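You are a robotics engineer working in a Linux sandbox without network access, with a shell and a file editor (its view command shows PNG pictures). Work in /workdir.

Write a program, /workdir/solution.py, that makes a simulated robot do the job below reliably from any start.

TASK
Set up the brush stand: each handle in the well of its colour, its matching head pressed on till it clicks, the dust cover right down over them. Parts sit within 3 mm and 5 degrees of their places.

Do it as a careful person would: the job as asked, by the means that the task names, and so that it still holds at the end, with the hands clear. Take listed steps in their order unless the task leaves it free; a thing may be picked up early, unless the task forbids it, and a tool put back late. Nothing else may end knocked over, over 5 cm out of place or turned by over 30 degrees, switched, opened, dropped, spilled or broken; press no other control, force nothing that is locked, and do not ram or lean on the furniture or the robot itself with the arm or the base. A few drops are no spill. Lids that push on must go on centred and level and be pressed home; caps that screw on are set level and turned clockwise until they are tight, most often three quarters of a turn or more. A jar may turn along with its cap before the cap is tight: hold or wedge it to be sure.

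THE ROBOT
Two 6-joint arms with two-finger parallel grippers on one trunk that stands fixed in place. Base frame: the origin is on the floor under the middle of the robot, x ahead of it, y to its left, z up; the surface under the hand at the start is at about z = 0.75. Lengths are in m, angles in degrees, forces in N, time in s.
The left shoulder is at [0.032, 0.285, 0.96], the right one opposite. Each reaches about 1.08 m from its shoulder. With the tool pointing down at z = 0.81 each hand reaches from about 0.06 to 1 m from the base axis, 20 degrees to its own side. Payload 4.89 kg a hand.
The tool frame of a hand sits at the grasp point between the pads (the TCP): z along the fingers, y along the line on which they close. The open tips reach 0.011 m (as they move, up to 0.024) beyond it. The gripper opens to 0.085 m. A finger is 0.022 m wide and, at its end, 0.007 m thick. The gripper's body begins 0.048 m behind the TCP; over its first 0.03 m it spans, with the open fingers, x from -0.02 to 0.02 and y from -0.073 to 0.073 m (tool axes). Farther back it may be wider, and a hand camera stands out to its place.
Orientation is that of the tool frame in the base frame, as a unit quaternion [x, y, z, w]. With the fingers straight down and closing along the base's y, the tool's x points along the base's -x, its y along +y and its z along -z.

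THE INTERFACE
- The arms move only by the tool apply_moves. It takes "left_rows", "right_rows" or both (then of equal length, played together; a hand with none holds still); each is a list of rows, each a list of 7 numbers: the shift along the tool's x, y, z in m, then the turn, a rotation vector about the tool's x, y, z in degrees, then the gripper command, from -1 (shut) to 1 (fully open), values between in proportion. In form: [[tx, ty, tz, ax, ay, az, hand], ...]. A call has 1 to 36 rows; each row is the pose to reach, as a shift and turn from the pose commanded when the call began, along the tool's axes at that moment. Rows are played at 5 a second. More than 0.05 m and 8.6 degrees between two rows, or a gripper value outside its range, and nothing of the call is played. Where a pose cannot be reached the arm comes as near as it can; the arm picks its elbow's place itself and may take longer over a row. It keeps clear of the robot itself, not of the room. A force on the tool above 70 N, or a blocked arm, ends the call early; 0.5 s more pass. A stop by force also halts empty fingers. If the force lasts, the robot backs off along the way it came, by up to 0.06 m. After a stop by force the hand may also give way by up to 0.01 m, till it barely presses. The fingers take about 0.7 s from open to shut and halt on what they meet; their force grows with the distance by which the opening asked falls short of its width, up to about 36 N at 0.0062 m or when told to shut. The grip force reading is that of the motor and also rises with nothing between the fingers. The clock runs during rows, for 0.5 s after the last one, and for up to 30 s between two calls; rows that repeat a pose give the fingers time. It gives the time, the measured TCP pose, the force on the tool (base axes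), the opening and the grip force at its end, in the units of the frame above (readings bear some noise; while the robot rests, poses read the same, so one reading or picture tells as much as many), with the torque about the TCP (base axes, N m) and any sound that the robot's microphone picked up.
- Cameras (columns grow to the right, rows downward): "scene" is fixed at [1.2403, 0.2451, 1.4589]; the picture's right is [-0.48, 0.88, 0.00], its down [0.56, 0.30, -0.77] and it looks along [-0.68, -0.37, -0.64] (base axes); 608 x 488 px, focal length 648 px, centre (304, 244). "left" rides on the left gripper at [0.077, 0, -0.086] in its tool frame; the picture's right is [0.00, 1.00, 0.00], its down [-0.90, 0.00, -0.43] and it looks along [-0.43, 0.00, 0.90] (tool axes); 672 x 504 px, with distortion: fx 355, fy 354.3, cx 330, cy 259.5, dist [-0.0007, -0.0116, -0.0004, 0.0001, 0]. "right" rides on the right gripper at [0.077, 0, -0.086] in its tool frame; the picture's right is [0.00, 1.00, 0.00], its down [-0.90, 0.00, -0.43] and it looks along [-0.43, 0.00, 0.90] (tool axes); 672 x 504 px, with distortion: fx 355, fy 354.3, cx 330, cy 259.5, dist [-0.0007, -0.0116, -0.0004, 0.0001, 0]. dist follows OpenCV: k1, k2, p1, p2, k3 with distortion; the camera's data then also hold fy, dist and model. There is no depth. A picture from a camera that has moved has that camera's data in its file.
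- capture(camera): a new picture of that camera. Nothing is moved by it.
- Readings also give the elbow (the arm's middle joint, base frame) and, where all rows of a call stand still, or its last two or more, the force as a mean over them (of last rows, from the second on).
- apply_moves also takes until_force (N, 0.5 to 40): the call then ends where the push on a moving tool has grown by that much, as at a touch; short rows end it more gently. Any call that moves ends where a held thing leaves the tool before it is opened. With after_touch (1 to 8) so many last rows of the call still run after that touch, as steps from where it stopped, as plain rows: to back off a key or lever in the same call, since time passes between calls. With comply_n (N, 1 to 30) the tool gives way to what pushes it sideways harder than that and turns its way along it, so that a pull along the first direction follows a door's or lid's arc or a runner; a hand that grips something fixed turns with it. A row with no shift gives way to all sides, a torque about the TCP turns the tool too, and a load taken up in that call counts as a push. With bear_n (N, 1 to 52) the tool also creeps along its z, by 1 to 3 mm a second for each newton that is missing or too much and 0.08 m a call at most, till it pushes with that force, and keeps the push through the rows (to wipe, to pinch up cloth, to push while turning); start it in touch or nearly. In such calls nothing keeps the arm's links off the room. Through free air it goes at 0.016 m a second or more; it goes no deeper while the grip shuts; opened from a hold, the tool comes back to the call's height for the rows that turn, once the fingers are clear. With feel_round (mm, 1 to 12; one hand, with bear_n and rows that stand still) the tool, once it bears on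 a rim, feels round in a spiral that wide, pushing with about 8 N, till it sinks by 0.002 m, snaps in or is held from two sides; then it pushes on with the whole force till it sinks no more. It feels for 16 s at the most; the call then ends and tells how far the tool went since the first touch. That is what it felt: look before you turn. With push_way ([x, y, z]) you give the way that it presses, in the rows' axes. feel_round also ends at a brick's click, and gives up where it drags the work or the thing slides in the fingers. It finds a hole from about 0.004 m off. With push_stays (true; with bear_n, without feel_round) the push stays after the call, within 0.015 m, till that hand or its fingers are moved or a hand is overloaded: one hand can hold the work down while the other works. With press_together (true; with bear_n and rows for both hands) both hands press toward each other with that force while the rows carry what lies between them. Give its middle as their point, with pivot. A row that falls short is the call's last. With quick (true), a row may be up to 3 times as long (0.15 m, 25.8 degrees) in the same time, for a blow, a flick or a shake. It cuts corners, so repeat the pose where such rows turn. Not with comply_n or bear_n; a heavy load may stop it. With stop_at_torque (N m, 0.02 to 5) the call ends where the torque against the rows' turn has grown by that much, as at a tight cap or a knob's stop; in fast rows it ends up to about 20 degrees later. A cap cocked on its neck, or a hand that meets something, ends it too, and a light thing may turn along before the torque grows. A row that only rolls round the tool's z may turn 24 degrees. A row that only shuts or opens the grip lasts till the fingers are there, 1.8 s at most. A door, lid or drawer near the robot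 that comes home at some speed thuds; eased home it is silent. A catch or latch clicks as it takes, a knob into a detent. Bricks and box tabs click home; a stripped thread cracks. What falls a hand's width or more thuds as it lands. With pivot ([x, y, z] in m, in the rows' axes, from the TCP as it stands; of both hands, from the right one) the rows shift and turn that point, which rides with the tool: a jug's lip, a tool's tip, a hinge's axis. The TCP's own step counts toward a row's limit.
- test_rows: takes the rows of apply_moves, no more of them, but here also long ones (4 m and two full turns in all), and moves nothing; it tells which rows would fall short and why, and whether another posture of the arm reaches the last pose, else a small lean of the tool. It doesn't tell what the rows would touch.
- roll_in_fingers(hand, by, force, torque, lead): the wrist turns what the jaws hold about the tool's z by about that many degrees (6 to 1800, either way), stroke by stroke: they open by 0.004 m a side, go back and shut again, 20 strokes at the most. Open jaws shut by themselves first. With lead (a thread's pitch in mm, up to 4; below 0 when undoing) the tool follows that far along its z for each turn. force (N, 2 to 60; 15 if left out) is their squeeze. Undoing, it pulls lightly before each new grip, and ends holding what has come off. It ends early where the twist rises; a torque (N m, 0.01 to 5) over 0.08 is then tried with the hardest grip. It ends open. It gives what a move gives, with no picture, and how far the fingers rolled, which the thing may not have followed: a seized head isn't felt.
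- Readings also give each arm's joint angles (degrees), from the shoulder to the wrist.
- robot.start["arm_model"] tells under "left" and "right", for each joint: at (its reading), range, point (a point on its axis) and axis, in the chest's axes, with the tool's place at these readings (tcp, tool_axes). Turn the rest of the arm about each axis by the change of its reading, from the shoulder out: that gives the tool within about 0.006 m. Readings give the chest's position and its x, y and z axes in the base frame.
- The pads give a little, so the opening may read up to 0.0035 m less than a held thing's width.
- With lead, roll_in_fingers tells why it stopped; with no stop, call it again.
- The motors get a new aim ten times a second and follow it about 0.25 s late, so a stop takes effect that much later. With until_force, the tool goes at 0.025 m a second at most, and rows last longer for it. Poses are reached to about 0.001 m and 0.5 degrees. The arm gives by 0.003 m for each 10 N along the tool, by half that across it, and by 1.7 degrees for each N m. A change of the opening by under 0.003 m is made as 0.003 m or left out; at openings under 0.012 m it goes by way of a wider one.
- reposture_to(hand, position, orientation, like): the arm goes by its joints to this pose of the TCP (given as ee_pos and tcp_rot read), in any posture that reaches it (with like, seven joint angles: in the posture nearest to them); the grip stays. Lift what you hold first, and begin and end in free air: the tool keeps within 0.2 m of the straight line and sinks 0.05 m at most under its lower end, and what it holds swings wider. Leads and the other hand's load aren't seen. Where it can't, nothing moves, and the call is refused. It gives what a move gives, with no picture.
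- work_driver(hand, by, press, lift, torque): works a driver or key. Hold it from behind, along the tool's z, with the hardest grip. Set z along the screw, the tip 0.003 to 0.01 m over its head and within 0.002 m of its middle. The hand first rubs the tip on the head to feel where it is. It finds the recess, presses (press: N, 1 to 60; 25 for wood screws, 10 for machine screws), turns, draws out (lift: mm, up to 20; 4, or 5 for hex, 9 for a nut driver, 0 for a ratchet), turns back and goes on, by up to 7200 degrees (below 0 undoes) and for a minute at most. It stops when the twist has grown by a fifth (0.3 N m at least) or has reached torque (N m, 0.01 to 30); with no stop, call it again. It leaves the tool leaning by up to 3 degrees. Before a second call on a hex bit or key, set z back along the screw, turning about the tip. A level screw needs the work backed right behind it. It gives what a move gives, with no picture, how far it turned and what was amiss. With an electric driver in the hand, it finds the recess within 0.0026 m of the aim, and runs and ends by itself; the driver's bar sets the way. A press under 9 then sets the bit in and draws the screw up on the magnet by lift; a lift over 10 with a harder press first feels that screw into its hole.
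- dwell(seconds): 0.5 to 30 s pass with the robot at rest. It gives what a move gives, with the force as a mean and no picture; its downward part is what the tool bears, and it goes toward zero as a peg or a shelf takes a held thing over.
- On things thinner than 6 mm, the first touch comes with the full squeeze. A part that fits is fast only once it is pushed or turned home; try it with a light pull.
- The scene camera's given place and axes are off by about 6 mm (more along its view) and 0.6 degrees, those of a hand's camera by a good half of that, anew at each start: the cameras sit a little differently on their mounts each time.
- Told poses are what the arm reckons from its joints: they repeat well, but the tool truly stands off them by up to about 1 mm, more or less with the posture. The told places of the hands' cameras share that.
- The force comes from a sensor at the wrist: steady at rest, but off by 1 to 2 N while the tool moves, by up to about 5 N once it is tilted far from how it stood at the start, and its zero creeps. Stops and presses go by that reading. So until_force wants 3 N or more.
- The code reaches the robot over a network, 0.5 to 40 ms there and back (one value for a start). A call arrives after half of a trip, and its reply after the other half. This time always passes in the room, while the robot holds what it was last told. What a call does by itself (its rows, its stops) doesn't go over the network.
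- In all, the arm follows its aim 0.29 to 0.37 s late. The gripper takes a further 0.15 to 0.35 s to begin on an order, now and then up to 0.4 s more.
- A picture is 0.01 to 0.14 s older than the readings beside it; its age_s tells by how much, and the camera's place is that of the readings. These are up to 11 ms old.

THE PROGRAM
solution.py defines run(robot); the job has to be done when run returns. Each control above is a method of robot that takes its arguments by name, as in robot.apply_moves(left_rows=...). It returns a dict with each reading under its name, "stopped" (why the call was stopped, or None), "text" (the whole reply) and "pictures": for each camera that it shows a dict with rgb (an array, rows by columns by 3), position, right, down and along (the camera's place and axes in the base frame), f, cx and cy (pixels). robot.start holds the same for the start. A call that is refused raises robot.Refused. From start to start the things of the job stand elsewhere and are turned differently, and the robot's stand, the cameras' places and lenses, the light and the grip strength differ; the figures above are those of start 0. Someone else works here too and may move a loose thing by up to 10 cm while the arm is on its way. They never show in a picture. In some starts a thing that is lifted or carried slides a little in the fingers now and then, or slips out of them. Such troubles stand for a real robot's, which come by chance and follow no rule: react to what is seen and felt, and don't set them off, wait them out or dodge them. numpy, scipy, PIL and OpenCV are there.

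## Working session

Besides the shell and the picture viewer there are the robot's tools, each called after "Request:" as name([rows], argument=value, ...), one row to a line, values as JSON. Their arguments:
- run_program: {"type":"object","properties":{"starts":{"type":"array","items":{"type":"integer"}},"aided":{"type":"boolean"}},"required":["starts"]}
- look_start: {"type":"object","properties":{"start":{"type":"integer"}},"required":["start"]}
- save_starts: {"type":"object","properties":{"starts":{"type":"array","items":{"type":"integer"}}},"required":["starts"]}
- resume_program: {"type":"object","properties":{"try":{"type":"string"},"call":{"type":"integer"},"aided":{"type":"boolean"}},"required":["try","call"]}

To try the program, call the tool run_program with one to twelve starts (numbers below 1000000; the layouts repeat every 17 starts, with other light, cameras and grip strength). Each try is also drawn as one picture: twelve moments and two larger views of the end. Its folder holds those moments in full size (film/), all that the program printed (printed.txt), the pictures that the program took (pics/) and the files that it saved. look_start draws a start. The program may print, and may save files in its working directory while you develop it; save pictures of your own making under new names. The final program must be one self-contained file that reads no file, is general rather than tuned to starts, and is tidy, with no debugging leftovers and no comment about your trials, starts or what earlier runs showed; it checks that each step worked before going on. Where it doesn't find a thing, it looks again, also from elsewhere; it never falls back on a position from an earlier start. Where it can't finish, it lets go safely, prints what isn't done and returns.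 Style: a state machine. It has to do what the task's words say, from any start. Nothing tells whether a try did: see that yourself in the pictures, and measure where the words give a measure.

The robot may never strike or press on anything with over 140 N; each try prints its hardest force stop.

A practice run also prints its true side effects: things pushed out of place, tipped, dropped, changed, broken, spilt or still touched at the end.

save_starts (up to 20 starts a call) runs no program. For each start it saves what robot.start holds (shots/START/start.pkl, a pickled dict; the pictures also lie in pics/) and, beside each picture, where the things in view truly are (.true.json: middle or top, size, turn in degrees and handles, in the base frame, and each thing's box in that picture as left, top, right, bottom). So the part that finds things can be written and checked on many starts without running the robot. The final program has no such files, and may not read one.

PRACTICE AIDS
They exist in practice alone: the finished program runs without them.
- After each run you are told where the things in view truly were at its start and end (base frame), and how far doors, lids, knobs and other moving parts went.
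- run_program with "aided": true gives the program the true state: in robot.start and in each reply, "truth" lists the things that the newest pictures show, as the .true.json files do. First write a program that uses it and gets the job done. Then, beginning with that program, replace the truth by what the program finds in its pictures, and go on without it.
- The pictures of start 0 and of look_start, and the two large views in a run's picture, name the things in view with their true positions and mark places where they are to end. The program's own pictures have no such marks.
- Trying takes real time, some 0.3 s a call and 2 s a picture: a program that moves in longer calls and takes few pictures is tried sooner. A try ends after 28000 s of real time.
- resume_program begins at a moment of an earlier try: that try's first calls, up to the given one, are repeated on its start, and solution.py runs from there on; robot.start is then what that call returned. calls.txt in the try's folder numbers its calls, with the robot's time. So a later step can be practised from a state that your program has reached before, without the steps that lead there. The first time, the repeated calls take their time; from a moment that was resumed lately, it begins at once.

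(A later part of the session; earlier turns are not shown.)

```bash
cd /workdir/dev; cat p30_vision.py p40_rods.py
```

```text
# ---------------------------------------------------------------- pictures

class Camera:
    """A hand camera: its mount in the tool frame and its white balance."""

    def __init__(self, picture, position, rotation):
        axes = np.stack([picture["right"], picture["down"], picture["along"]], axis=1)
        self.told_place = rotation.T @ (picture["position"] - position)
        self.told_axes = rotation.T @ axes
        self.correction = np.zeros(6)
        self.gain = np.ones(3, np.float32)

    def mount(self):
        tilt = Rot.from_rotvec(self.correction[3:]).as_matrix()
        return self.told_place + self.correction[:3], tilt @ self.told_axes


class View:
    """A picture together with the tool pose that it was taken from."""

    def __init__(self, picture, camera, position, rotation, opening):
        self.camera, self.position, self.rotation, self.opening = camera, position, rotation, opening
        self.rgb = picture["rgb"]
        self.focal = np.array([picture["f"], picture.get("fy", picture["f"])], float)
        self.centre = np.array([picture["cx"], picture["cy"]], float)
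        self.dist = np.array(picture.get("dist", np.zeros(5)), float)
        self.maps = {}
        self.place_camera()

    def place_camera(self):
        place, axes = self.camera.mount()
        self.eye, self.axes = self.position + self.rotation @ place, self.rotation @ axes

    def project(self, points):
        local = (np.asarray(points, float) - self.eye) @ self.axes
        depth = np.maximum(local[..., 2], 1e-3)
        x, y = np.clip(local[..., 0] / depth, -1.5, 1.5), np.clip(local[..., 1] / depth, -1.5, 1.5)
        k1, k2, p1, p2, k3 = self.dist
        r2 = x * x + y * y
        radial = 1 + r2 * (k1 + r2 * (k2 + r2 * k3))
        bent = np.stack([x * radial + 2 * p1 * x * y + p2 * (r2 + 2 * x * x),
                         y * radial + p1 * (r2 + 2 * y * y) + 2 * p2 * x * y], axis=-1)
        return bent * self.focal + self.centre

    def rays(self, pixels):
        bent = (np.asarray(pixels, float).reshape(-1, 1, 2) - self.centre) / self.focal
        flat = cv2.undistortPoints(bent, np.eye(3), self.dist).reshape(-1, 2)
        return unit(np.column_stack([flat, np.ones(len(flat))]) @ self.axes.T)

    def at_height(self, pixels, z):
        rays = self.rays(pixels)
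        return self.eye + rays * ((z - self.eye[2]) / np.minimum(rays[:, 2], -1e-3))[:, None]

    def cached(self, name, make):
        if name not in self.maps:
            self.maps[name] = np.asarray(make(), np.float32)
        return self.maps[name]

    def balanced(self):
        return self.cached("rgb", lambda: cv2.GaussianBlur(self.rgb * self.camera.gain / 255, (0, 0), 0.7))

    def hsv(self):
        return cv2.split(self.cached("hsv", lambda: cv2.cvtColor(self.balanced(), cv2.COLOR_RGB2HSV)))

    def strength(self, colour):
        """Each pixel's chroma in the colour's direction; being linear, it has its edges in their true places."""
        weights = np.cos(np.radians(TINTS[colour].edge_hue - np.array([0, 120, 240], np.float32)))
        return self.cached(("strength", colour), lambda: self.balanced() @ weights)

    def mask(self, colour):
        """From 0 to 1: whether each pixel is of the colour."""
        def make():
            tint, (hue, sat, val) = TINTS[colour], self.hsv()
            return (np.exp(-(wrap(hue - tint.hue) / tint.width) ** 4)
                    * ramp(sat, tint.saturation, 1.4 * tint.saturation) * ramp(sat * val, 0.035, 0.07))
        return self.cached(("mask", colour), make)

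    def free(self):
        """1 where the camera's own fingers do not hide the room."""
        def make():
            free = np.zeros(self.rgb.shape[:2], np.uint8)
            free[4:-4, 4:-4] = 1
            for corners in finger_corners(self.opening):
                outline = cv2.convexHull(self.project(self.position + corners @ self.rotation.T).astype(np.int32))
                cv2.fillConvexPoly(free, outline, 0)
            return free
        return self.cached("free", make)

    def blobs(self, colour, least_area):
        count, _, stats, centres = cv2.connectedComponentsWithStats((self.mask(colour) > 0.5).astype(np.uint8))
        return [(centres[k], stats[k, cv2.CC_STAT_AREA]) for k in range(1, count)
                if stats[k, cv2.CC_STAT_AREA] >= least_area]


def ramp(x, low, high):
    return np.clip((x - low) / (high - low), 0, 1)


def sample(image, pixels):
    """The image's values at pixels (any shape), 0 outside."""
    flat = np.asarray(pixels, np.float32).reshape(-1, 2)
    padded = np.concatenate([flat, np.zeros((-len(flat) % 512, 2), np.float32)]).reshape(-1, 512, 2)
    values = cv2.remap(image, padded, None, cv2.INTER_LINEAR, borderMode=cv2.BORDER_CONSTANT)
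    return values.reshape(-1, *image.shape[2:])[:len(flat)].reshape(np.shape(pixels)[:-1] + image.shape[2:])


def outline_normals(view, points, tangents, outward):
    """Pixels of points on an outline and its normals there, turned to the side of the outward ways."""
    pixels = view.project(points)
    along = view.project(points + 1e-4 * tangents) - pixels
    normals = unit(np.stack([along[:, 1], -along[:, 0]], axis=1))
    return pixels, normals * np.sign(dot(normals, view.project(points + 1e-4 * outward) - pixels))


def find_edges(image, pixels, normals, reach):
    """Along each outward normal: the pixel where the image falls most steeply, and that fall."""
    steps = np.arange(-reach - 1.5, reach + 1.51, 0.5)
    profile = sample(image, pixels[:, None] + normals[:, None] * steps[:, None])
    fall = profile[:, :-4] - profile[:, 4:]
    best = np.argmax(fall[:, 1:-1], axis=1) + 1
    rows = np.arange(len(best))
    a, b, c = fall[rows, best - 1], fall[rows, best], fall[rows, best + 1]
    shift = np.clip(0.5 * (a - c) / np.minimum(a - 2 * b + c, -1e-6), -0.5, 0.5)
    edges = pixels + normals * (steps[best + 2] + 0.5 * shift)[:, None]
    return edges, np.where((b >= a) & (b >= c), b, 0.0)


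class Plan:
    """A level plane around a point as a grid, to search pictures for flat patterns of known size."""
    STEP = 0.002

    def __init__(self, middle, half_width):
        ticks = np.arange(-half_width, half_width, self.STEP)
        x, y = np.meshgrid(ticks, ticks)
        self.points = np.stack([x, y, np.zeros_like(x)], axis=-1) + middle

    def of(self, view, image):
        return sample(image, view.project(self.points))

    def best(self, image, offsets, weights, yaws):
        """Where and how turned the weighted sum of the image at the offsets (along, across) is greatest."""
        pad = int(np.abs(offsets).max() * 1.5 / self.STEP) + 2
        padded, size = np.pad(image, pad), len(image)
        found = (-np.inf, None, None)
        for yaw in yaws:
            shifts = np.round(offsets @ np.stack([heading(yaw), heading(yaw + 90)]) / self.STEP).astype(int) + pad
            total = sum(w * padded[y:y + size, x:x + size] for (x, y, _), w in zip(shifts, weights))
            row, column = np.unravel_index(np.argmax(total), total.shape)
            if total[row, column] > found[0]:
                found = (float(total[row, column]), self.points[row, column].copy(), float(yaw))
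        return found


# ---------------------------------------------------------------- finding handles and heads

def facing(eye, bases, axes, s):
    """For rods seen from the eye: the way across them toward the eye, the way to their side, and how side-on."""
    sight = unit(eye - bases - s * axes)
    side = np.cross(axes, sight)
    side_on = np.linalg.norm(side, axis=-1)
    side = unit(side)
    return np.cross(side, axes), side, side_on


def behind_tuft(eye, points, shape, bases, axes):
    """Whether a head's own bristles stand between the eye and the points."""
    if not shape.tuft_radius:
        return np.zeros(points.shape[:-1], bool)
    way, to_tuft = unit(eye - points), bases + axes * (shape.length - shape.tuft_radius) - points
    return (dot(way, to_tuft)[..., 0] > 0) & (np.linalg.norm(np.cross(way, to_tuft), axis=-1) < shape.tuft_radius)


def likeness(views, shape, bases, axes):
    """For each supposed place of a rod, how well the pictures show it there: up to 1."""
    bases, axes, r, end = bases[:, None], axes[:, None], shape.radius, shape.body_end
    first = 0.002 if shape.kind == "head" else 0.038
    body = [(s, angle, r) for s in np.linspace(first, end - 0.002, 4) for angle in (-45, 0, 45)]
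    gold = [(s, angle, min(r, shape.gold_radius)) for s in (end + 0.003, end + 0.008) for angle in (-25, 25)]
    beside = [(s, angle, r + 0.003) for s in np.linspace(first, end, 4) for angle in (-90, 90)]
    beyond = [(shape.gold_end + 0.005, angle, r) for angle in (-30, 0, 30)]
    if shape.kind == "head":
        beyond += [(-0.006, angle, r) for angle in (-60, 60, 0)]
    s, angle, radius = np.array(body + gold + beside + beyond).T[..., None]
    body, gold, beside, beyond = np.split(np.arange(len(s)), np.cumsum([len(body), len(gold), len(beside)]))
    scores, weights = [], []
    for view in views:
        toward, side, side_on = facing(view.eye, bases, axes, end / 2)
        points = bases + s * axes + radius * (np.cos(np.radians(angle)) * toward + np.sin(np.radians(angle)) * side)
        pixels = view.project(points)
        seen = (sample(view.free(), pixels) > 0.99) & ~behind_tuft(view.eye, points, shape, bases, axes)

        def share(colour, group):
            values = sample(view.mask(colour), pixels[:, group]) * seen[:, group]
            return values.sum(axis=1) / np.maximum(seen[:, group].sum(axis=1), 1)

        capped = 0.25 * share("yellow", gold) + 0.15 * (share("gold", gold) - share("gold", body))
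        scores.append(share(shape.colour, body) * (0.6 + capped)
                      - 0.6 * share(shape.colour, beside) - 0.4 * share(shape.colour, beyond))
        weights.append(seen[:, body].mean(axis=1) * ramp(side_on[:, 0], 0.25, 0.7))
    weights = np.array(weights) * (0.4 + np.clip(scores, 0, 1))
    return (np.array(scores) * weights).sum(axis=0) / np.maximum(weights.sum(axis=0), 1.2)


def resting_guesses(view, pixel, shape, table_z):
    """Ways in which a rod may stand or lie, given the pixel of the middle of its coloured body."""
    bases, axes = [], []
    if shape.kind == "head":
        standing, lying = [(0.008, 0.008)], itertools.product((0.008, 0.016), (0, 15), range(0, 360, 20))
    else:
        standing = itertools.product((0.008, 0.012), (0.045, 0.052, 0.06))
        lying = itertools.product((0.007, 0.016, 0.028), (-15, 0, 15), range(0, 360, 10))
    for floor, middle in standing:
        bases.append(view.at_height(pixel, table_z + floor + middle)[0] - middle * UP)
        axes.append(UP)
    for height, rise, yaw in lying:
        axes.append(heading(yaw) * np.cos(np.radians(rise)) + UP * np.sin(np.radians(rise)))
        bases.append(view.at_height(pixel, table_z + height)[0] - axes[-1] * shape.body_end / 2)
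    return np.array(bases), np.array(axes)


def polish(views, rod, spread=0.003):
    """The most alike place of a rod near the given one, and its likeness."""
    random, shape, half = np.random.default_rng(0), rod.shape, rod.shape.body_end / 2
    middle, axis = rod.at(half), rod.axis
    for sigma in spread * 0.7 ** np.arange(6):
        middles = middle + random.normal(0, sigma, (120, 3))
        axes = unit(axis + random.normal(0, sigma / (half + 0.015), (120, 3)))
        middles[0], axes[0] = middle, axis
        best = np.argsort(likeness(views, shape, middles - half * axes, axes))[-8:]
        middle, axis = middles[best].mean(axis=0), unit(axes[best].mean(axis=0))
    rod = Rod(shape, middle - half * axis, axis)
    return rod, float(likeness(views, shape, rod.base[None], axis[None])[0])


def second_best(scores):
    """What two pictures agree on, where there are two."""
    return sorted(scores)[-2:][0]


def agreement(views, rod):
    return second_best([likeness([view, view], rod.shape, rod.base[None], rod.axis[None])[0] for view in views])


def search_rod(views, shape, table_z, last=None):
    """The best match for a rod, where it was last seen or else anywhere in the pictures, or None."""
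    if last:
        rod, score = polish(views, last, 0.002)
        if score > 0.65 and agreement(views, rod) > 0.55:
            return rod
    seeds = [(1.0, last)] if last else []
    for view in views:
        for pixel, area in view.blobs(shape.colour, 15):
            distance = np.linalg.norm(view.at_height(pixel, table_z + 0.01)[0] - view.eye)
            full = 2 * shape.radius * (shape.body_end + shape.radius) * (view.focal[0] / distance) ** 2
            if distance < 0.45 and 0.1 < area / full < 3.5:
                bases, axes = resting_guesses(view, pixel, shape, table_z)
                scores = likeness(views, shape, bases, axes)
                for kind in (axes[:, 2] == 1, axes[:, 2] < 1):
                    best = np.argmax(np.where(kind, scores, -1))
                    seeds.append((scores[best], Rod(shape, bases[best], axes[best])))
    seeds.sort(key=lambda seed: -seed[0])
    found = [polish(views, rod) for score, rod in seeds[:8] if score > 0.15]
    found = [(rod, score) for rod, score in found if score > 0.55 and agreement(views, rod) > 0.42]
    return max(found, key=lambda pair: pair[1], default=[None])[0]


def find_on_spigot(views, seat):
    """A head that sits on its own handle, loosely or pressed home, or None."""
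    rod, score = polish(views, Rod(seat.shape, seat.at(0.005), UP))
    error = rod.base - seat.base
    return rod if score > 0.55 and -0.003 < error[2] < 0.012 and np.hypot(*error[:2]) < 0.005 else None


def outline_plan(shape, first):
    """What makes up a rod's outline from s = first on.

    Sides are (s from, s to, radius from, radius to, colour); ends are (s, radius, way, is a free end, colour)."""
    r, end, own = shape.radius, shape.body_end, shape.colour
    sides = [(first + 0.002, end - 0.0015, r, r, own)]
    if shape.kind == "head":
        radii = np.interp([0.2, 0.8], [0, 1], [r, shape.gold_radius])
        sides.append((end + 0.002, shape.gold_end - 0.002, *radii, "yellow"))
        ends = [(0.0, r, -1, True, own), (shape.gold_end if own == "yellow" else end, r, 1, False, own)]
    else:
        sides.append((end + 0.003, shape.gold_end - 0.0015, shape.gold_radius, shape.gold_radius, "yellow"))
        ends = [(0.0006, r - 0.001, -1, True, own), (shape.gold_end - 0.0005, 0.0033, 1, True, "yellow")]
        ends += [(end, shape.gold_radius, 1, False, own)] * (own != "yellow")
    return sides, [item for item in ends if item[0] >= first]


def rod_outline(view, rod, first):
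    """Points on a rod's outline in a picture, with their tangents, outward ways and colours."""
    toward, side, side_on = facing(view.eye, rod.base, rod.axis, (first + rod.shape.body_end) / 2)
    distance = max(np.linalg.norm(np.cross(view.eye - rod.base, rod.axis)), 0.02)
    sides, ends = outline_plan(rod.shape, first)
    pieces = []
    for (s0, s1, r0, r1, colour), sign in itertools.product(sides, (-1, 1)):
        out = unit(sign * side + r0 / distance * toward)
        for part in np.linspace(0, 1, int(np.clip((s1 - s0) / 0.0013, 3, 16))):
            pieces.append((rod.at(s0 + part * (s1 - s0)) + (r0 + part * (r1 - r0)) * out, rod.axis, out, colour))
    for s, radius, way, free, colour in ends:
        face_shows = free and (view.eye - rod.at(s)) @ rod.axis * way > 0
        for angle in np.radians(np.linspace(-55, 55, 9)):
            out = np.cos(angle) * toward * (-1 if face_shows else 1) + np.sin(angle) * side
            pieces.append((rod.at(s) + radius * out, np.cross(rod.axis, out), way * rod.axis, colour))
    points, tangents, outward, colours = map(np.array, zip(*pieces))
    seen = ~behind_tuft(view.eye, points, rod.shape, rod.base, rod.axis) & (side_on > 0.3)
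    return points[seen], tangents[seen], outward[seen], colours[seen]


def rod_edges(view, rod, first, reach):
    """The points of a rod's outline that the picture shows clearly, with their edge pixels and normals."""
    points, tangents, outward, colours = rod_outline(view, rod, first)
    if len(points) < 6:
        return None
    pixels, normals = outline_normals(view, points, tangents, outward)
    edges, good = pixels.copy(), sample(view.free(), pixels) > 0.99
    for colour in set(colours):
        part = colours == colour
        edges[part], fall = find_edges(view.strength(colour), pixels[part], normals[part], reach)
        good[part] &= (fall > 0.02) & (sample(view.mask(colour), edges[part] - 2.5 * normals[part]) > 0.5)
    return points[good], edges[good], normals[good]


def fit_rod(views, rod, first=0.0, slack=(0.01, 0.01, 0.01, 1.0, 1.0)):
    """Move a rod until its outline (from s = first on) lies on the pictures' edges.

    slack is the doubt in the given place (across, across, along) and lean. Gives the rod and the doubt that is
    left in its place, or None where the edges are not there."""
    half, origin, frame = (first + rod.shape.body_end) / 2, rod, frame_along(rod.axis)

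    def posed(x):
        axis = unit(origin.axis + frame[:, :2] @ x[3:5])
        return Rod(origin.shape, origin.at(half) + frame @ x[:3] - half * axis, axis)

    def misfit(x):
        moved = posed(x)
        swing = Rot.from_rotvec(np.cross(rod.axis, moved.axis)).as_matrix()
        errors = [dot(view.project(moved.base + (points - rod.base) @ swing.T) - edges, normals)[:, 0] + x[5]
                  for view, (points, edges, normals) in found]
        return np.concatenate(errors + [1.5 * x[:5] / slack, 3 * x[5:]])

    def soft(squares):
        """Cauchy's loss for the edges, plain squares for the priors."""
        loss = np.stack([np.log1p(squares), 1 / (1 + squares), -1 / (1 + squares) ** 2])
        loss[:, -6:] = squares[-6:], np.ones(6), np.zeros(6)
        return loss

    x = np.zeros(6)
    for reach in (7, 4, 2.5):
        found = [(view, edges) for view in views if (edges := rod_edges(view, rod, first, reach))]
        if sum(len(edges[0]) for _, edges in found) < 15:
            return None
        fit = least_squares(misfit, x, loss=soft, f_scale=reach / 3.5, x_scale=[1e-3] * 3 + [0.03] * 2 + [1])
        x, rod = fit.x, posed(fit.x)
    if np.mean(np.abs(fit.fun) < 1.0) < 0.6:
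        return None
    return rod, float(np.sqrt(np.linalg.eigvalsh(np.linalg.pinv(fit.jac.T @ fit.jac)[:3, :3])[-1]))


def height_over_support(rod, s):
    """How high the axis of a lying rod is, at s, over its lowest point."""
    shape, level = rod.shape, np.hypot(*rod.axis[:2])
    far = (shape.length - shape.tuft_radius, shape.tuft_radius) if shape.tuft_radius else (shape.body_end, shape.radius)
    return rod.at(s)[2] - min(rod.base[2] - shape.radius * level, rod.at(far[0])[2] - far[1])


def measure_rod(views, rod, table_z):
    """The exact place of a resting rod that is roughly known, or None. What nearly stands, stands plumb."""
    first = 0.036 * (rod.shape.kind == "handle" and rod.upright)
    fit = fit_rod(views, rod, first)
    if fit is None:
        return None
    rod, middle = fit[0], (first + rod.shape.body_end) / 2
    if angle_between(rod.axis, UP) < (6 if rod.shape.kind == "head" else 1.5):
        plumb = Rod(rod.shape, rod.at(middle) - middle * UP, UP)
        return (fit_rod(views, plumb, first, (0.01, 0.01, 0.01, 1e-4, 1e-4)) or fit)[0]
    if not rod.upright:
        gaps = rod.base[2] - height_over_support(rod, 0.0) - table_z - np.array([0.0, BOARD_FLOOR])
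        gap = gaps[np.argmin(np.abs(gaps))]
        rod.base = rod.base - (gap < 0.002) * gap * UP
    return rod
```

```bash
cd /workdir/dev; cat p35_stand.py | head -130; cat dev_tail.py; cat lib.py; cat brief.py
```

```text
# ---------------------------------------------------------------- finding the stand

RING = heading(np.arange(0.0, 360.0, 11.25))


def find_stand(view, top_z, least_rings):
    """The row of five coloured rings on a light ground, anywhere in the picture."""
    plan = Plan(view.at_height(view.centre - [0, 50], top_z)[0], 0.36)
    radius = np.hypot(*np.mgrid[-9:10, -9:10]) * Plan.STEP
    band, around = ((radius > low) & (radius < high) for low, high in [(0.008, 0.0125), (0.0155, 0.0185)])
    band, around = (k.astype(np.float32) / k.sum() for k in (band, around))
    _, sat, val = view.hsv()
    ground = cv2.filter2D(plan.of(view, ramp(val, 0.25, 0.4) * (1 - ramp(sat, 0.2, 0.35))), -1, around)
    rings = []
    for colour in COLOURS:
        mask = plan.of(view, view.mask(colour))
        rings.append(np.maximum(cv2.filter2D(mask, -1, band) - cv2.filter2D(mask, -1, around), 0) * ground)
    offsets = np.column_stack([WELL_PITCH * np.arange(-2, 3), np.zeros(5)])
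    _, centre, yaw = plan.best(np.max(rings, axis=0), offsets, np.ones(5), np.arange(0, 180, 1.5))
    cells = (Stand(centre, yaw).wells() - plan.points[0, 0])[:, :2] / Plan.STEP
    table = np.array([sample(ring.astype(np.float32), cells) for ring in rings]).T
    wells, colours = linear_sum_assignment(-table)
    if np.sum(table[wells, colours] > 0.2) < least_rings:
        return None
    if colours[0] > colours[-1]:
        yaw, colours = yaw + 180, colours[::-1]
    return Stand(centre, yaw, tuple(COLOURS[k] for k in colours))


def ring_edges(view, centre, colour, reach):
    """The points of a ring's outer edge that the picture shows clearly: ways out, pixels and normals."""
    pixels, normals = outline_normals(view, centre + RING_RADIUS * RING, np.cross(UP, RING), RING)
    edges, fall = find_edges(view.strength(colour), pixels, normals, reach)
    good = (fall > max(0.5 * np.percentile(fall, 80), 0.02)) & (sample(view.free(), pixels) > 0.99)
    return RING[good], edges[good], normals[good]


def ring_misfit(view, centre, found, radius=RING_RADIUS):
    ways, edges, normals = found
    return dot(view.project(centre + radius * ways) - edges, normals)[:, 0]


def fit_stand(views, stand, free_height=False):
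    """The stand, moved so that its rings lie on those in the pictures; None where they are not there."""
    def posed(x):
        return Stand(np.array([x[0], x[1], x[2] if free_height else stand.centre[2]]), x[3], stand.colours)

    def misfit(x):
        wells = posed(x).wells()
        rings = [ring_misfit(view, wells[k], ring, x[4]) for view, k, ring in found]
        return np.concatenate(rings + [[10 * (x[2] - stand.centre[2])]])

    x = np.array([*stand.centre, stand.yaw, RING_RADIUS])
    for reach in (6, 4, 2):
        found = [(view, k, ring_edges(view, well, stand.colours[k], reach))
                 for view in views for k, well in enumerate(posed(x).wells())]
        if len({k for _, k, ring in found if len(ring[0]) >= 10}) < 2:
            return None
        x = least_squares(misfit, x, loss="cauchy", f_scale=reach / 5, x_scale=[1e-3, 1e-3, 1e-3, 1, 1e-3]).x
    close = np.abs(misfit(x)) < 1.0
    return posed(x) if close.sum() >= 35 and close.mean() > 0.6 and abs(x[4] - RING_RADIUS) < 0.0015 else None


def ring_centres(view, stand):
    """The pixel of the middle of each ring that is seen whole, by the well's number."""
    centres = {}
    for k, (well, colour) in enumerate(zip(stand.wells(), stand.colours)):
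        x = np.array([*well[:2], RING_RADIUS])
        for reach in (4, 2):
            found = ring_edges(view, np.array([*x[:2], well[2]]), colour, reach)
            if len(found[0]) < 27:
                break
            fit = least_squares(lambda x: ring_misfit(view, np.array([*x[:2], well[2]]), found, x[2]), x,
                                loss="soft_l1", f_scale=0.3)
            x = fit.x
        else:
            if np.sqrt(np.mean(fit.fun ** 2)) < 0.5:
                centres[k] = view.project([*x[:2], well[2]])
    return centres


def balance_white(view, stand):
    """Set the camera's gains so that the stand's top is grey."""
    along, across = np.meshgrid(np.linspace(-0.09, 0.09, 40), [-0.021, -0.018, 0.018, 0.021])
    pixels = view.project(stand.at(along.ravel(), across.ravel()))
    white = np.median(sample(view.rgb.astype(np.float32), pixels[sample(view.free(), pixels) > 0.99]), axis=0)
    view.camera.gain = (white.mean() / white).astype(np.float32)
    view.maps.clear()


def spot_stand(view, top_z):
    """The stand in a picture of a camera whose mount and white balance are not yet known, or None."""
    gain, stand = view.camera.gain, find_stand(view, top_z, 3)
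    if stand:
        balance_white(view, stand)
        stand = find_stand(view, top_z, 5)
    stand = stand and fit_stand([view], stand, free_height=True)
    if not stand:
        view.camera.gain = gain
        view.maps.clear()
    return stand


def calibrate(camera, sightings, stand, stand_slack):
    """Find the camera's mount and the stand from ring centres seen from several sides; None if they disagree.

    The table's stated height is trusted as long as the pictures do not clearly speak against it."""
    def misfit(x):
        camera.correction = x[:6]
        wells, errors = Stand(x[6:9], x[9]).wells(), []
        for view, centres in sightings:
            view.place_camera()
            errors += [view.project(wells[k]) - pixel for k, pixel in centres.items()]
        height = 5 * np.tanh((x[8] - TABLE_Z - STAND_HEIGHT) / 0.003)
        return np.concatenate(errors + [x[:3] * 75, x[3:6] * 40, (x[6:8] - stand.centre[:2]) / stand_slack, [height]])

    start = np.concatenate([camera.correction, stand.centre, [stand.yaw]])
    fit = least_squares(misfit, start, x_scale=[1e-3] * 9 + [1])
    if np.sqrt(np.mean(misfit(fit.x)[:-9] ** 2)) > 0.9:
        misfit(start)
        return None
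    return Stand(fit.x[6:9], fit.x[9], stand.colours)


# ================= development only =================
import pickle, time, traceback
np.set_printoptions(suppress=True, linewidth=200, precision=1)
_LOG = []
_REC = dict(views=[], calls=[])
def _log(*a):
    _LOG.append(" ".join(str(x) for x in a))
def _mm(v): return np.round(np.asarray(v, float) * 1000, 1)
_NAMES = dict(pink='powder', teal='blusher', purple='contour', yellow='blending', blue='shader')

class _Spy:
    def __init__(self, robot):
        self.r, self.start, self.Refused = robot, robot.start, robot.Refused
        self.n, self.t, self.job, self.truth, self.state, self.pics = 0, 0, None, {}, '', 0
        self.track(robot.start.get("truth"))
    def track(self, truth):
        if not truth: return
        job = self.job
        arm = job and job.arm
        held = arm and arm.load and arm.load.rod.shape
        handles = [t for t in truth if t['name'] == 'brush handle']
        keyed = {t['name']: {'tilt': 0, 'yaw': 0, **t} for t in truth if t['name'] != 'brush handle' and 'centre' in t}
        old = {k: v for k, v in self.truth.items() if k.startswith('handle#')}
        if handles and not old and len(handles) == 5:
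            for c, t in zip(('purple', 'pink', 'yellow', 'blue', 'teal'), sorted(handles, key=lambda t: t['centre'][1])): keyed['handle#' + c] = t
        elif handles and old:
            ks = list(old)
            ref = [arm.load.rod.carried(arm.position, arm.rotation).at(.0435) if held and held.kind == 'handle' and k == 'handle#' + held.colour else np.array(old[k]['centre']) for k in ks]
            d = np.array([[np.linalg.norm(r - t['centre']) ** .5 for t in handles] for r in ref])
            for i, j in zip(*linear_sum_assignment(d)): keyed[ks[i]] = handles[j]
        for k, t in keyed.items():
            o = self.truth.get(k)
            if held and k == _key(held):
                rod = arm.load.rod.carried(arm.position, arm.rotation)
                c = rod.at(held.length / 2) if held != KNOB else rod.at(KNOB_HEIGHT - .085)
                e = arm.rotation.T @ (t['centre'] - c); w = t['centre'] - c
                cur = (e, t['tilt'] - angle_between(rod.axis, UP))
                last = getattr(self, 'inhand', None)
                if last is None or last[0] is not arm.load or np.linalg.norm(last[1][0] - e) > .0016 or abs(last[1][1] - cur[1]) > 1.6:
                    yaw = f" yaw {wrap(t['yaw'] - azimuth(arm.rotation @ arm.load.side), 180):.1f}" if held == KNOB else ''
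                    _log(f"    [{self.n}] TRUE in hand: tool {_mm(e)} world {_mm(w)} tilt {t['tilt']} (thought {angle_between(rod.axis, UP):.0f}){yaw}")
                    self.inhand = (arm.load, cur)
                self.truth[k] = t
            elif o is None: self.truth[k] = t
            elif np.linalg.norm(np.subtract(o['centre'], t['centre'])) > .0019 or abs(o['tilt'] - t['tilt']) > 2:
                _log(f"    [{self.n}] TRUE MOVED {k}: by {_mm(np.subtract(t['centre'], o['centre']))} to {t['centre']} yaw {o['yaw']}->{t['yaw']} tilt {o['tilt']}->{t['tilt']}" + (f" tcp {arm.position.round(3).tolist()}" if arm else ''))
                self.truth[k] = t
    def apply_moves(self, **kw):
        self.n += 1
        if self.n > 750 or time.time() - _T0[0] > 1500: raise RuntimeError("dev limit")
        o = self.r.apply_moves(**kw)
        self.t = o['time_s']
        hand = 'left' if 'left_rows' in kw else 'right'
        arm = next(a for a in self.job.arms if a.hand == hand); arm.take_readings({**o, 'text': ''})
        heard = [l for l in o['text'].split('\n') if 'heard' in l]
        _REC['calls'].append(dict(n=self.n, kw=kw, o={k: v for k, v in o.items() if k != 'pictures'}))
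        if heard or (o['stopped'] and 'was asked' not in o['stopped']): _log(f"    [{self.n}] {(o['stopped'] or '')[:70]} {heard}")
        if 'leant' in o['text']: _log(f"    [{self.n}] !! LEANT")
        if 'until_force' in kw and self.state in ('put_in', 'lay_down') and arm.load:
            rod = arm.load.rod.carried(arm.position, arm.rotation); seat = self.job.room.seat(rod.shape)
            _log(f"    [{self.n}] touch {kw['until_force']}: {'stop' if o['stopped'] else 'free'} off seat {_mm(rod.base - seat.base)} F {np.array(o[hand + '_force'])} w {arm.width * 1000:.1f}")
        self.track(o.get('truth'))
        return o
    def capture(self, **kw):
        self.n += 1
        o = self.r.capture(**kw)
        self.track(o.get('truth'))
        return o

def _key(shape):
    return 'dust cover' if shape == KNOB else 'handle#' + shape.colour if shape.kind == 'handle' else _NAMES[shape.colour] + ' brush head'

def _wrap_state(name):
    f = getattr(Job, name)
    def g(self, *a):
        spy = self.robot; spy.state = name; t0 = time.process_time()
        if name not in ('choose', 'let_go'): _log(f"[{spy.n}] t={spy.t:.0f} {name} {self.part or ''} {self.arm.hand[0]}")
        try:
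            return f(self, *a)
        except Exception as e:
            _log(f"    [{spy.n}] !! {type(e).__name__}: {e}"); raise
        finally:
            if time.process_time() - t0 > 8: _log(f"    cpu {time.process_time() - t0:.0f}")
            if name == 'calibrate':
                for arm in self.arms: _log('    cam', arm.hand, _mm(arm.camera.correction[:3]), np.degrees(arm.camera.correction[3:]).round(2).tolist())
    setattr(Job, name, g)
for _n in _STATES: _wrap_state(_n)

_view = Arm.view
def _rec_view(self):
    v = _view(self); spy = self.robot; job = spy.job
    _REC['views'].append(dict(n=spy.n, hand=self.hand, position=v.position, rotation=v.rotation, opening=v.opening, focal=v.focal, centre=v.centre, dist=v.dist,
        state=spy.state, part=job.part and (job.part.kind, job.part.colour), truth=dict(spy.truth),
        load=self.load and (self.load.rod.base, self.load.rod.axis, self.load.side, self.load.width),
        stand=job.room.stand and (job.room.stand.centre, job.room.stand.yaw, job.room.stand.colours),
        rods={(s.kind, s.colour): (r.base, r.axis) for s, r in job.room.rods.items()}, seated=[(s.kind, s.colour) for s in job.room.seated],
        cups={s.colour: c for s, c in job.room.cups.items()},
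        board=job.room.board and (job.room.board.centre, job.room.board.yaw), cover=job.room.cover and (job.room.cover.centre, job.room.cover.yaw)))
    return v
Arm.view = _rec_view

_notice = Job.notice
def _log_notice(self, views, shape):
    ok = _notice(self, views, shape); rod = self.room.place_of(shape); t = self.robot.truth.get(_key(shape))
    if shape == self.part or self.robot.state in ('survey', 'overview'):
        if rod is not None and (ok or shape == self.part):
            c = rod.at(shape.length / 2) if shape != KNOB else rod.at(KNOB_HEIGHT - .085)
            err = f"err {_mm(c - t['centre'])} tilt {angle_between(rod.axis, UP):.0f}/{t['tilt']}" if t else f"at {c.round(3).tolist()} tilt {angle_between(rod.axis, UP):.0f}"
            if shape == self.part or not t or np.linalg.norm(c - t['centre']) > .003:
                _log(f"    {'saw' if ok else 'NOT seen'} {shape} {err}" + (f" az {azimuth(rod.axis):.0f}" if not rod.upright else '') + (f" yaw {self.room.cover.yaw:.1f}/{t and t['yaw']}" if shape == KNOB else ''))
    return ok
Job.notice = _log_notice

_set_stand = Room.set_stand
def _log_set_stand(self, stand):
    old = self.stand; _set_stand(self, stand); t = _SPY[0].truth.get('brush stand')
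    d = old and np.linalg.norm(stand.wells() - old.wells(), axis=1).max()
    if not old or d > .0008 or _SPY[0].state == 'calibrate':
        _log(f"    stand {'change ' + str(_mm(stand.centre - old.centre)) + f' {wrap(stand.yaw - old.yaw):.2f}' if old else stand.colours}" + (f" err {_mm(stand.centre - t['centre'] - .021 * UP)} {wrap(stand.yaw - t['yaw'], 180):.1f}" if t else ''))
Room.set_stand = _log_set_stand
_SPY = []
_T0 = [time.time()]

def run(robot):
    spy = _Spy(robot); _SPY[:] = [spy]; _LOG.clear(); _REC['views'].clear(); _REC['calls'].clear(); t0 = _T0[0] = time.time()
    job = Job(spy); spy.job = job
    import builtins, io
    globals()['print'] = lambda *a: builtins.print(*a) if not str(a[0]).startswith('Setback') else None
    try:
        job.run()
    except Exception:
        _log(traceback.format_exc()); print("CRASH", traceback.format_exc()[-600:])
    finally:
        _log(f"end calls {spy.n} pics {len(_REC['views'])} t={spy.t:.0f} real {time.time() - t0:.0f} cpu {time.process_time():.0f}")
        _REC['cameras'] = {a.hand: vars(a.camera) for a in job.arms}
        open('log.txt', 'w').write("\n".join(_LOG) + "\n")
        pickle.dump(_REC, open('rec.pkl', 'wb'))
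import sys, glob, pickle, time
from tools import load, save, grid, zoom
import numpy as np
np.set_printoptions(suppress=True, linewidth=200, precision=2)
for f in sorted(glob.glob('/workdir/dev/p[0-9][0-9]_*.py')): exec(compile(open(f).read(), f, 'exec'), globals())
def views(run, hand):
    out={}; cam=None
    for f in sorted(glob.glob(f'/workdir/runs/{run}/shot*_{hand}_*.pkl')):
        o=pickle.load(open(f,'rb')); p=o['pictures'][hand]; P=np.array(o[hand+'_ee_pos']); R=Rot.from_quat(o[hand+'_tcp_rot']).as_matrix()
        cam=cam or Camera(p,P,R); out[o['tag']]=View(p,cam,P,R,o[hand+'_gripper_width'])
    return out
def truth(run):
    by={}
    for t in pickle.load(open(f'/workdir/runs/{run}/truth.pkl','rb')): by.setdefault(t['name'],[]).append(t)
    return by
NAMES=dict(pink='powder',teal='blusher',purple='contour',yellow='blending',blue='shader')
def calibrated(run,hand):
    V=views(run,hand); S=[]; 
    for t,v in V.items():
        if 'stand' not in t: continue
        if not S:
            s=find_stand(v,.792,3)
            if s: balance_white(v,s)
        s=find_stand(v,.792,5)
        s=s and fit_stand([v],s,True)
        if s is None: continue
        if S and s.colours!=st.colours: s=Stand(s.centre,s.yaw+180,s.colours[::-1])
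        st=s; S.append((v,ring_centres(v,s)))
    st=calibrate(v.camera,S,st,.1)
    for v in V.values(): v.place_camera()
    return V,st
def show(v,gamma=0.7): return np.clip(255*(v.rgb*v.camera.gain/255.)**gamma,0,255).astype(np.uint8)
from PIL import Image
def SH(k): return KNOB if k[0]=='cover' else (HANDLES if k[0]=='handle' else HEADS)[k[1]]
class Rec:
    """recorded views of a run: r[n] is the View taken at call n; .info its record"""
    def __init__(s,run):
        s.dir=glob.glob(f'/workdir/runs/{run}*')[0]; s.rec=pickle.load(open(s.dir+'/rec.pkl','rb')); s.cams={}
        for h,d in s.rec['cameras'].items():
            c=Camera.__new__(Camera); vars(c).update(d); s.cams[h]=c
        s.files=[f for f in sorted(glob.glob(s.dir+'/pics/*.png')) if not f.split('/')[-1].startswith('000')]
        s.info={v['n']:v for v in s.rec['views']}; s.index={v['n']:k for k,v in enumerate(s.rec['views'])}; s.calls={c['n']:c for c in s.rec['calls']}
    def __getitem__(s,n):
        i=s.info[n]; f=s.files[s.index[n]]; assert i['hand'] in f
        v=View(dict(rgb=np.array(Image.open(f).convert('RGB')),f=i['focal'][0],fy=i['focal'][1],cx=i['centre'][0],cy=i['centre'][1],dist=i['dist']),s.cams[i['hand']],i['position'],i['rotation'],i['opening'])
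        v.info=i; v.n=n; return v
    def of(s,state,kind=None): return [n for n,i in s.info.items() if i['state']==state and (kind is None or (i['part'] and i['part'][0]==kind))]
    def between(s,a,b): return [s[n] for n in s.info if a<=n<=b]
def room_at(v):
    i=v.info; r=Room()
    if i['stand']: r.set_stand(Stand(*i['stand']))
    r.rods={SH(k):Rod(SH(k),*x) for k,x in i['rods'].items()}; r.seated={SH(k):np.zeros(3) for k in i['seated']}
    r.cups={HANDLES[c]:x for c,x in i['cups'].items()}
    r.board=i['board'] and Slab(*i['board']); r.cover=i['cover'] and Slab(*i['cover']); return r
def load_at(v):
    b,a,s,w=v.info['load']; return Load(Rod(SH(v.info['part']),b,a),s,w)
def label(im,t):
    im=np.ascontiguousarray(im); cv2.putText(im,str(t),(4,16),0,0.55,(255,255,0),1); return im
def mark(im,v,pts,col=(0,255,0)):
    im=np.ascontiguousarray(im)
    for p in v.project(np.array(pts)).reshape(-1,2): cv2.circle(im,(int(round(p[0])),int(round(p[1]))),1,col,-1)
    return im
def half(im,k=.5): return cv2.resize(im,None,fx=k,fy=k,interpolation=cv2.INTER_AREA)
def key_of(sh): return 'dust cover' if sh==KNOB else 'handle#'+sh.colour if sh.kind=='handle' else NAMES[sh.colour]+' brush head'
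def groups(r,states):
    out=[];last=None
    for n,i in r.info.items():
        if i['state'] in states:
            if last and n-last[0]<=3 and last[1]==(i['state'],i['part']) and len(out[-1])<3: out[-1].append(n)
            else: out.append([n])
            last=(n,(i['state'],i['part']))
    return out
import sys,glob,re
def nums(s): return [float(x) for x in re.findall(r'-?\d+\.?\d*',s)]
for d in sorted(glob.glob(f'/workdir/runs/{sys.argv[1]}*/')):
    try: L=open(d+'log.txt').read().splitlines()
    except OSError: print(d,'no log'); continue
    print('==',d.split('/')[-2],L[-1]); ctx=None; out=[]; touches=0
    for l in L[:-1]:
        if l.startswith('['): ctx=l; touches=0; continue
        keep='!!' in l or 'NOT' in l or 'cpu' in l or not l.startswith('    ') or 'thud' in l or 'NOTE' in l
        if 'TRUE MOVED' in l: keep=max(map(abs,nums(l.split('by')[1].split(']')[0])))>3.5
        if 'TRUE in hand' in l: keep=max(map(abs,nums(l.split('tool')[1].split(']')[0])))>2 and 'put_in' not in ctx
        if ' saw ' in l and 'err' in l: keep=max(map(abs,nums(l.split('err')[1].split(']')[0])))>(2.5 if 'survey' not in ctx and 'overview' not in ctx else 12)
        if 'stand change' in l and 'calibrate' not in ctx: keep=max(map(abs,nums(l.split('change')[1].split(']')[0])))>1.5
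        if 'touch' in l and ('stop' in l or 'lay_down' in ctx):
            touches+='touch 2' not in l and 'touch 3' not in l and 'touch 10' not in l; keep=touches>1 and 'touch 2' not in l or 'lay_down' in ctx
        if keep:
            if ctx and (not out or ctx not in out): out.append(ctx)
            out.append(l[2:170])
    n=int(sys.argv[2]) if len(sys.argv)>2 else 14
    print('\n'.join(out[:n]+([f'... {len(out)-n} more'] if len(out)>n else [])))
```

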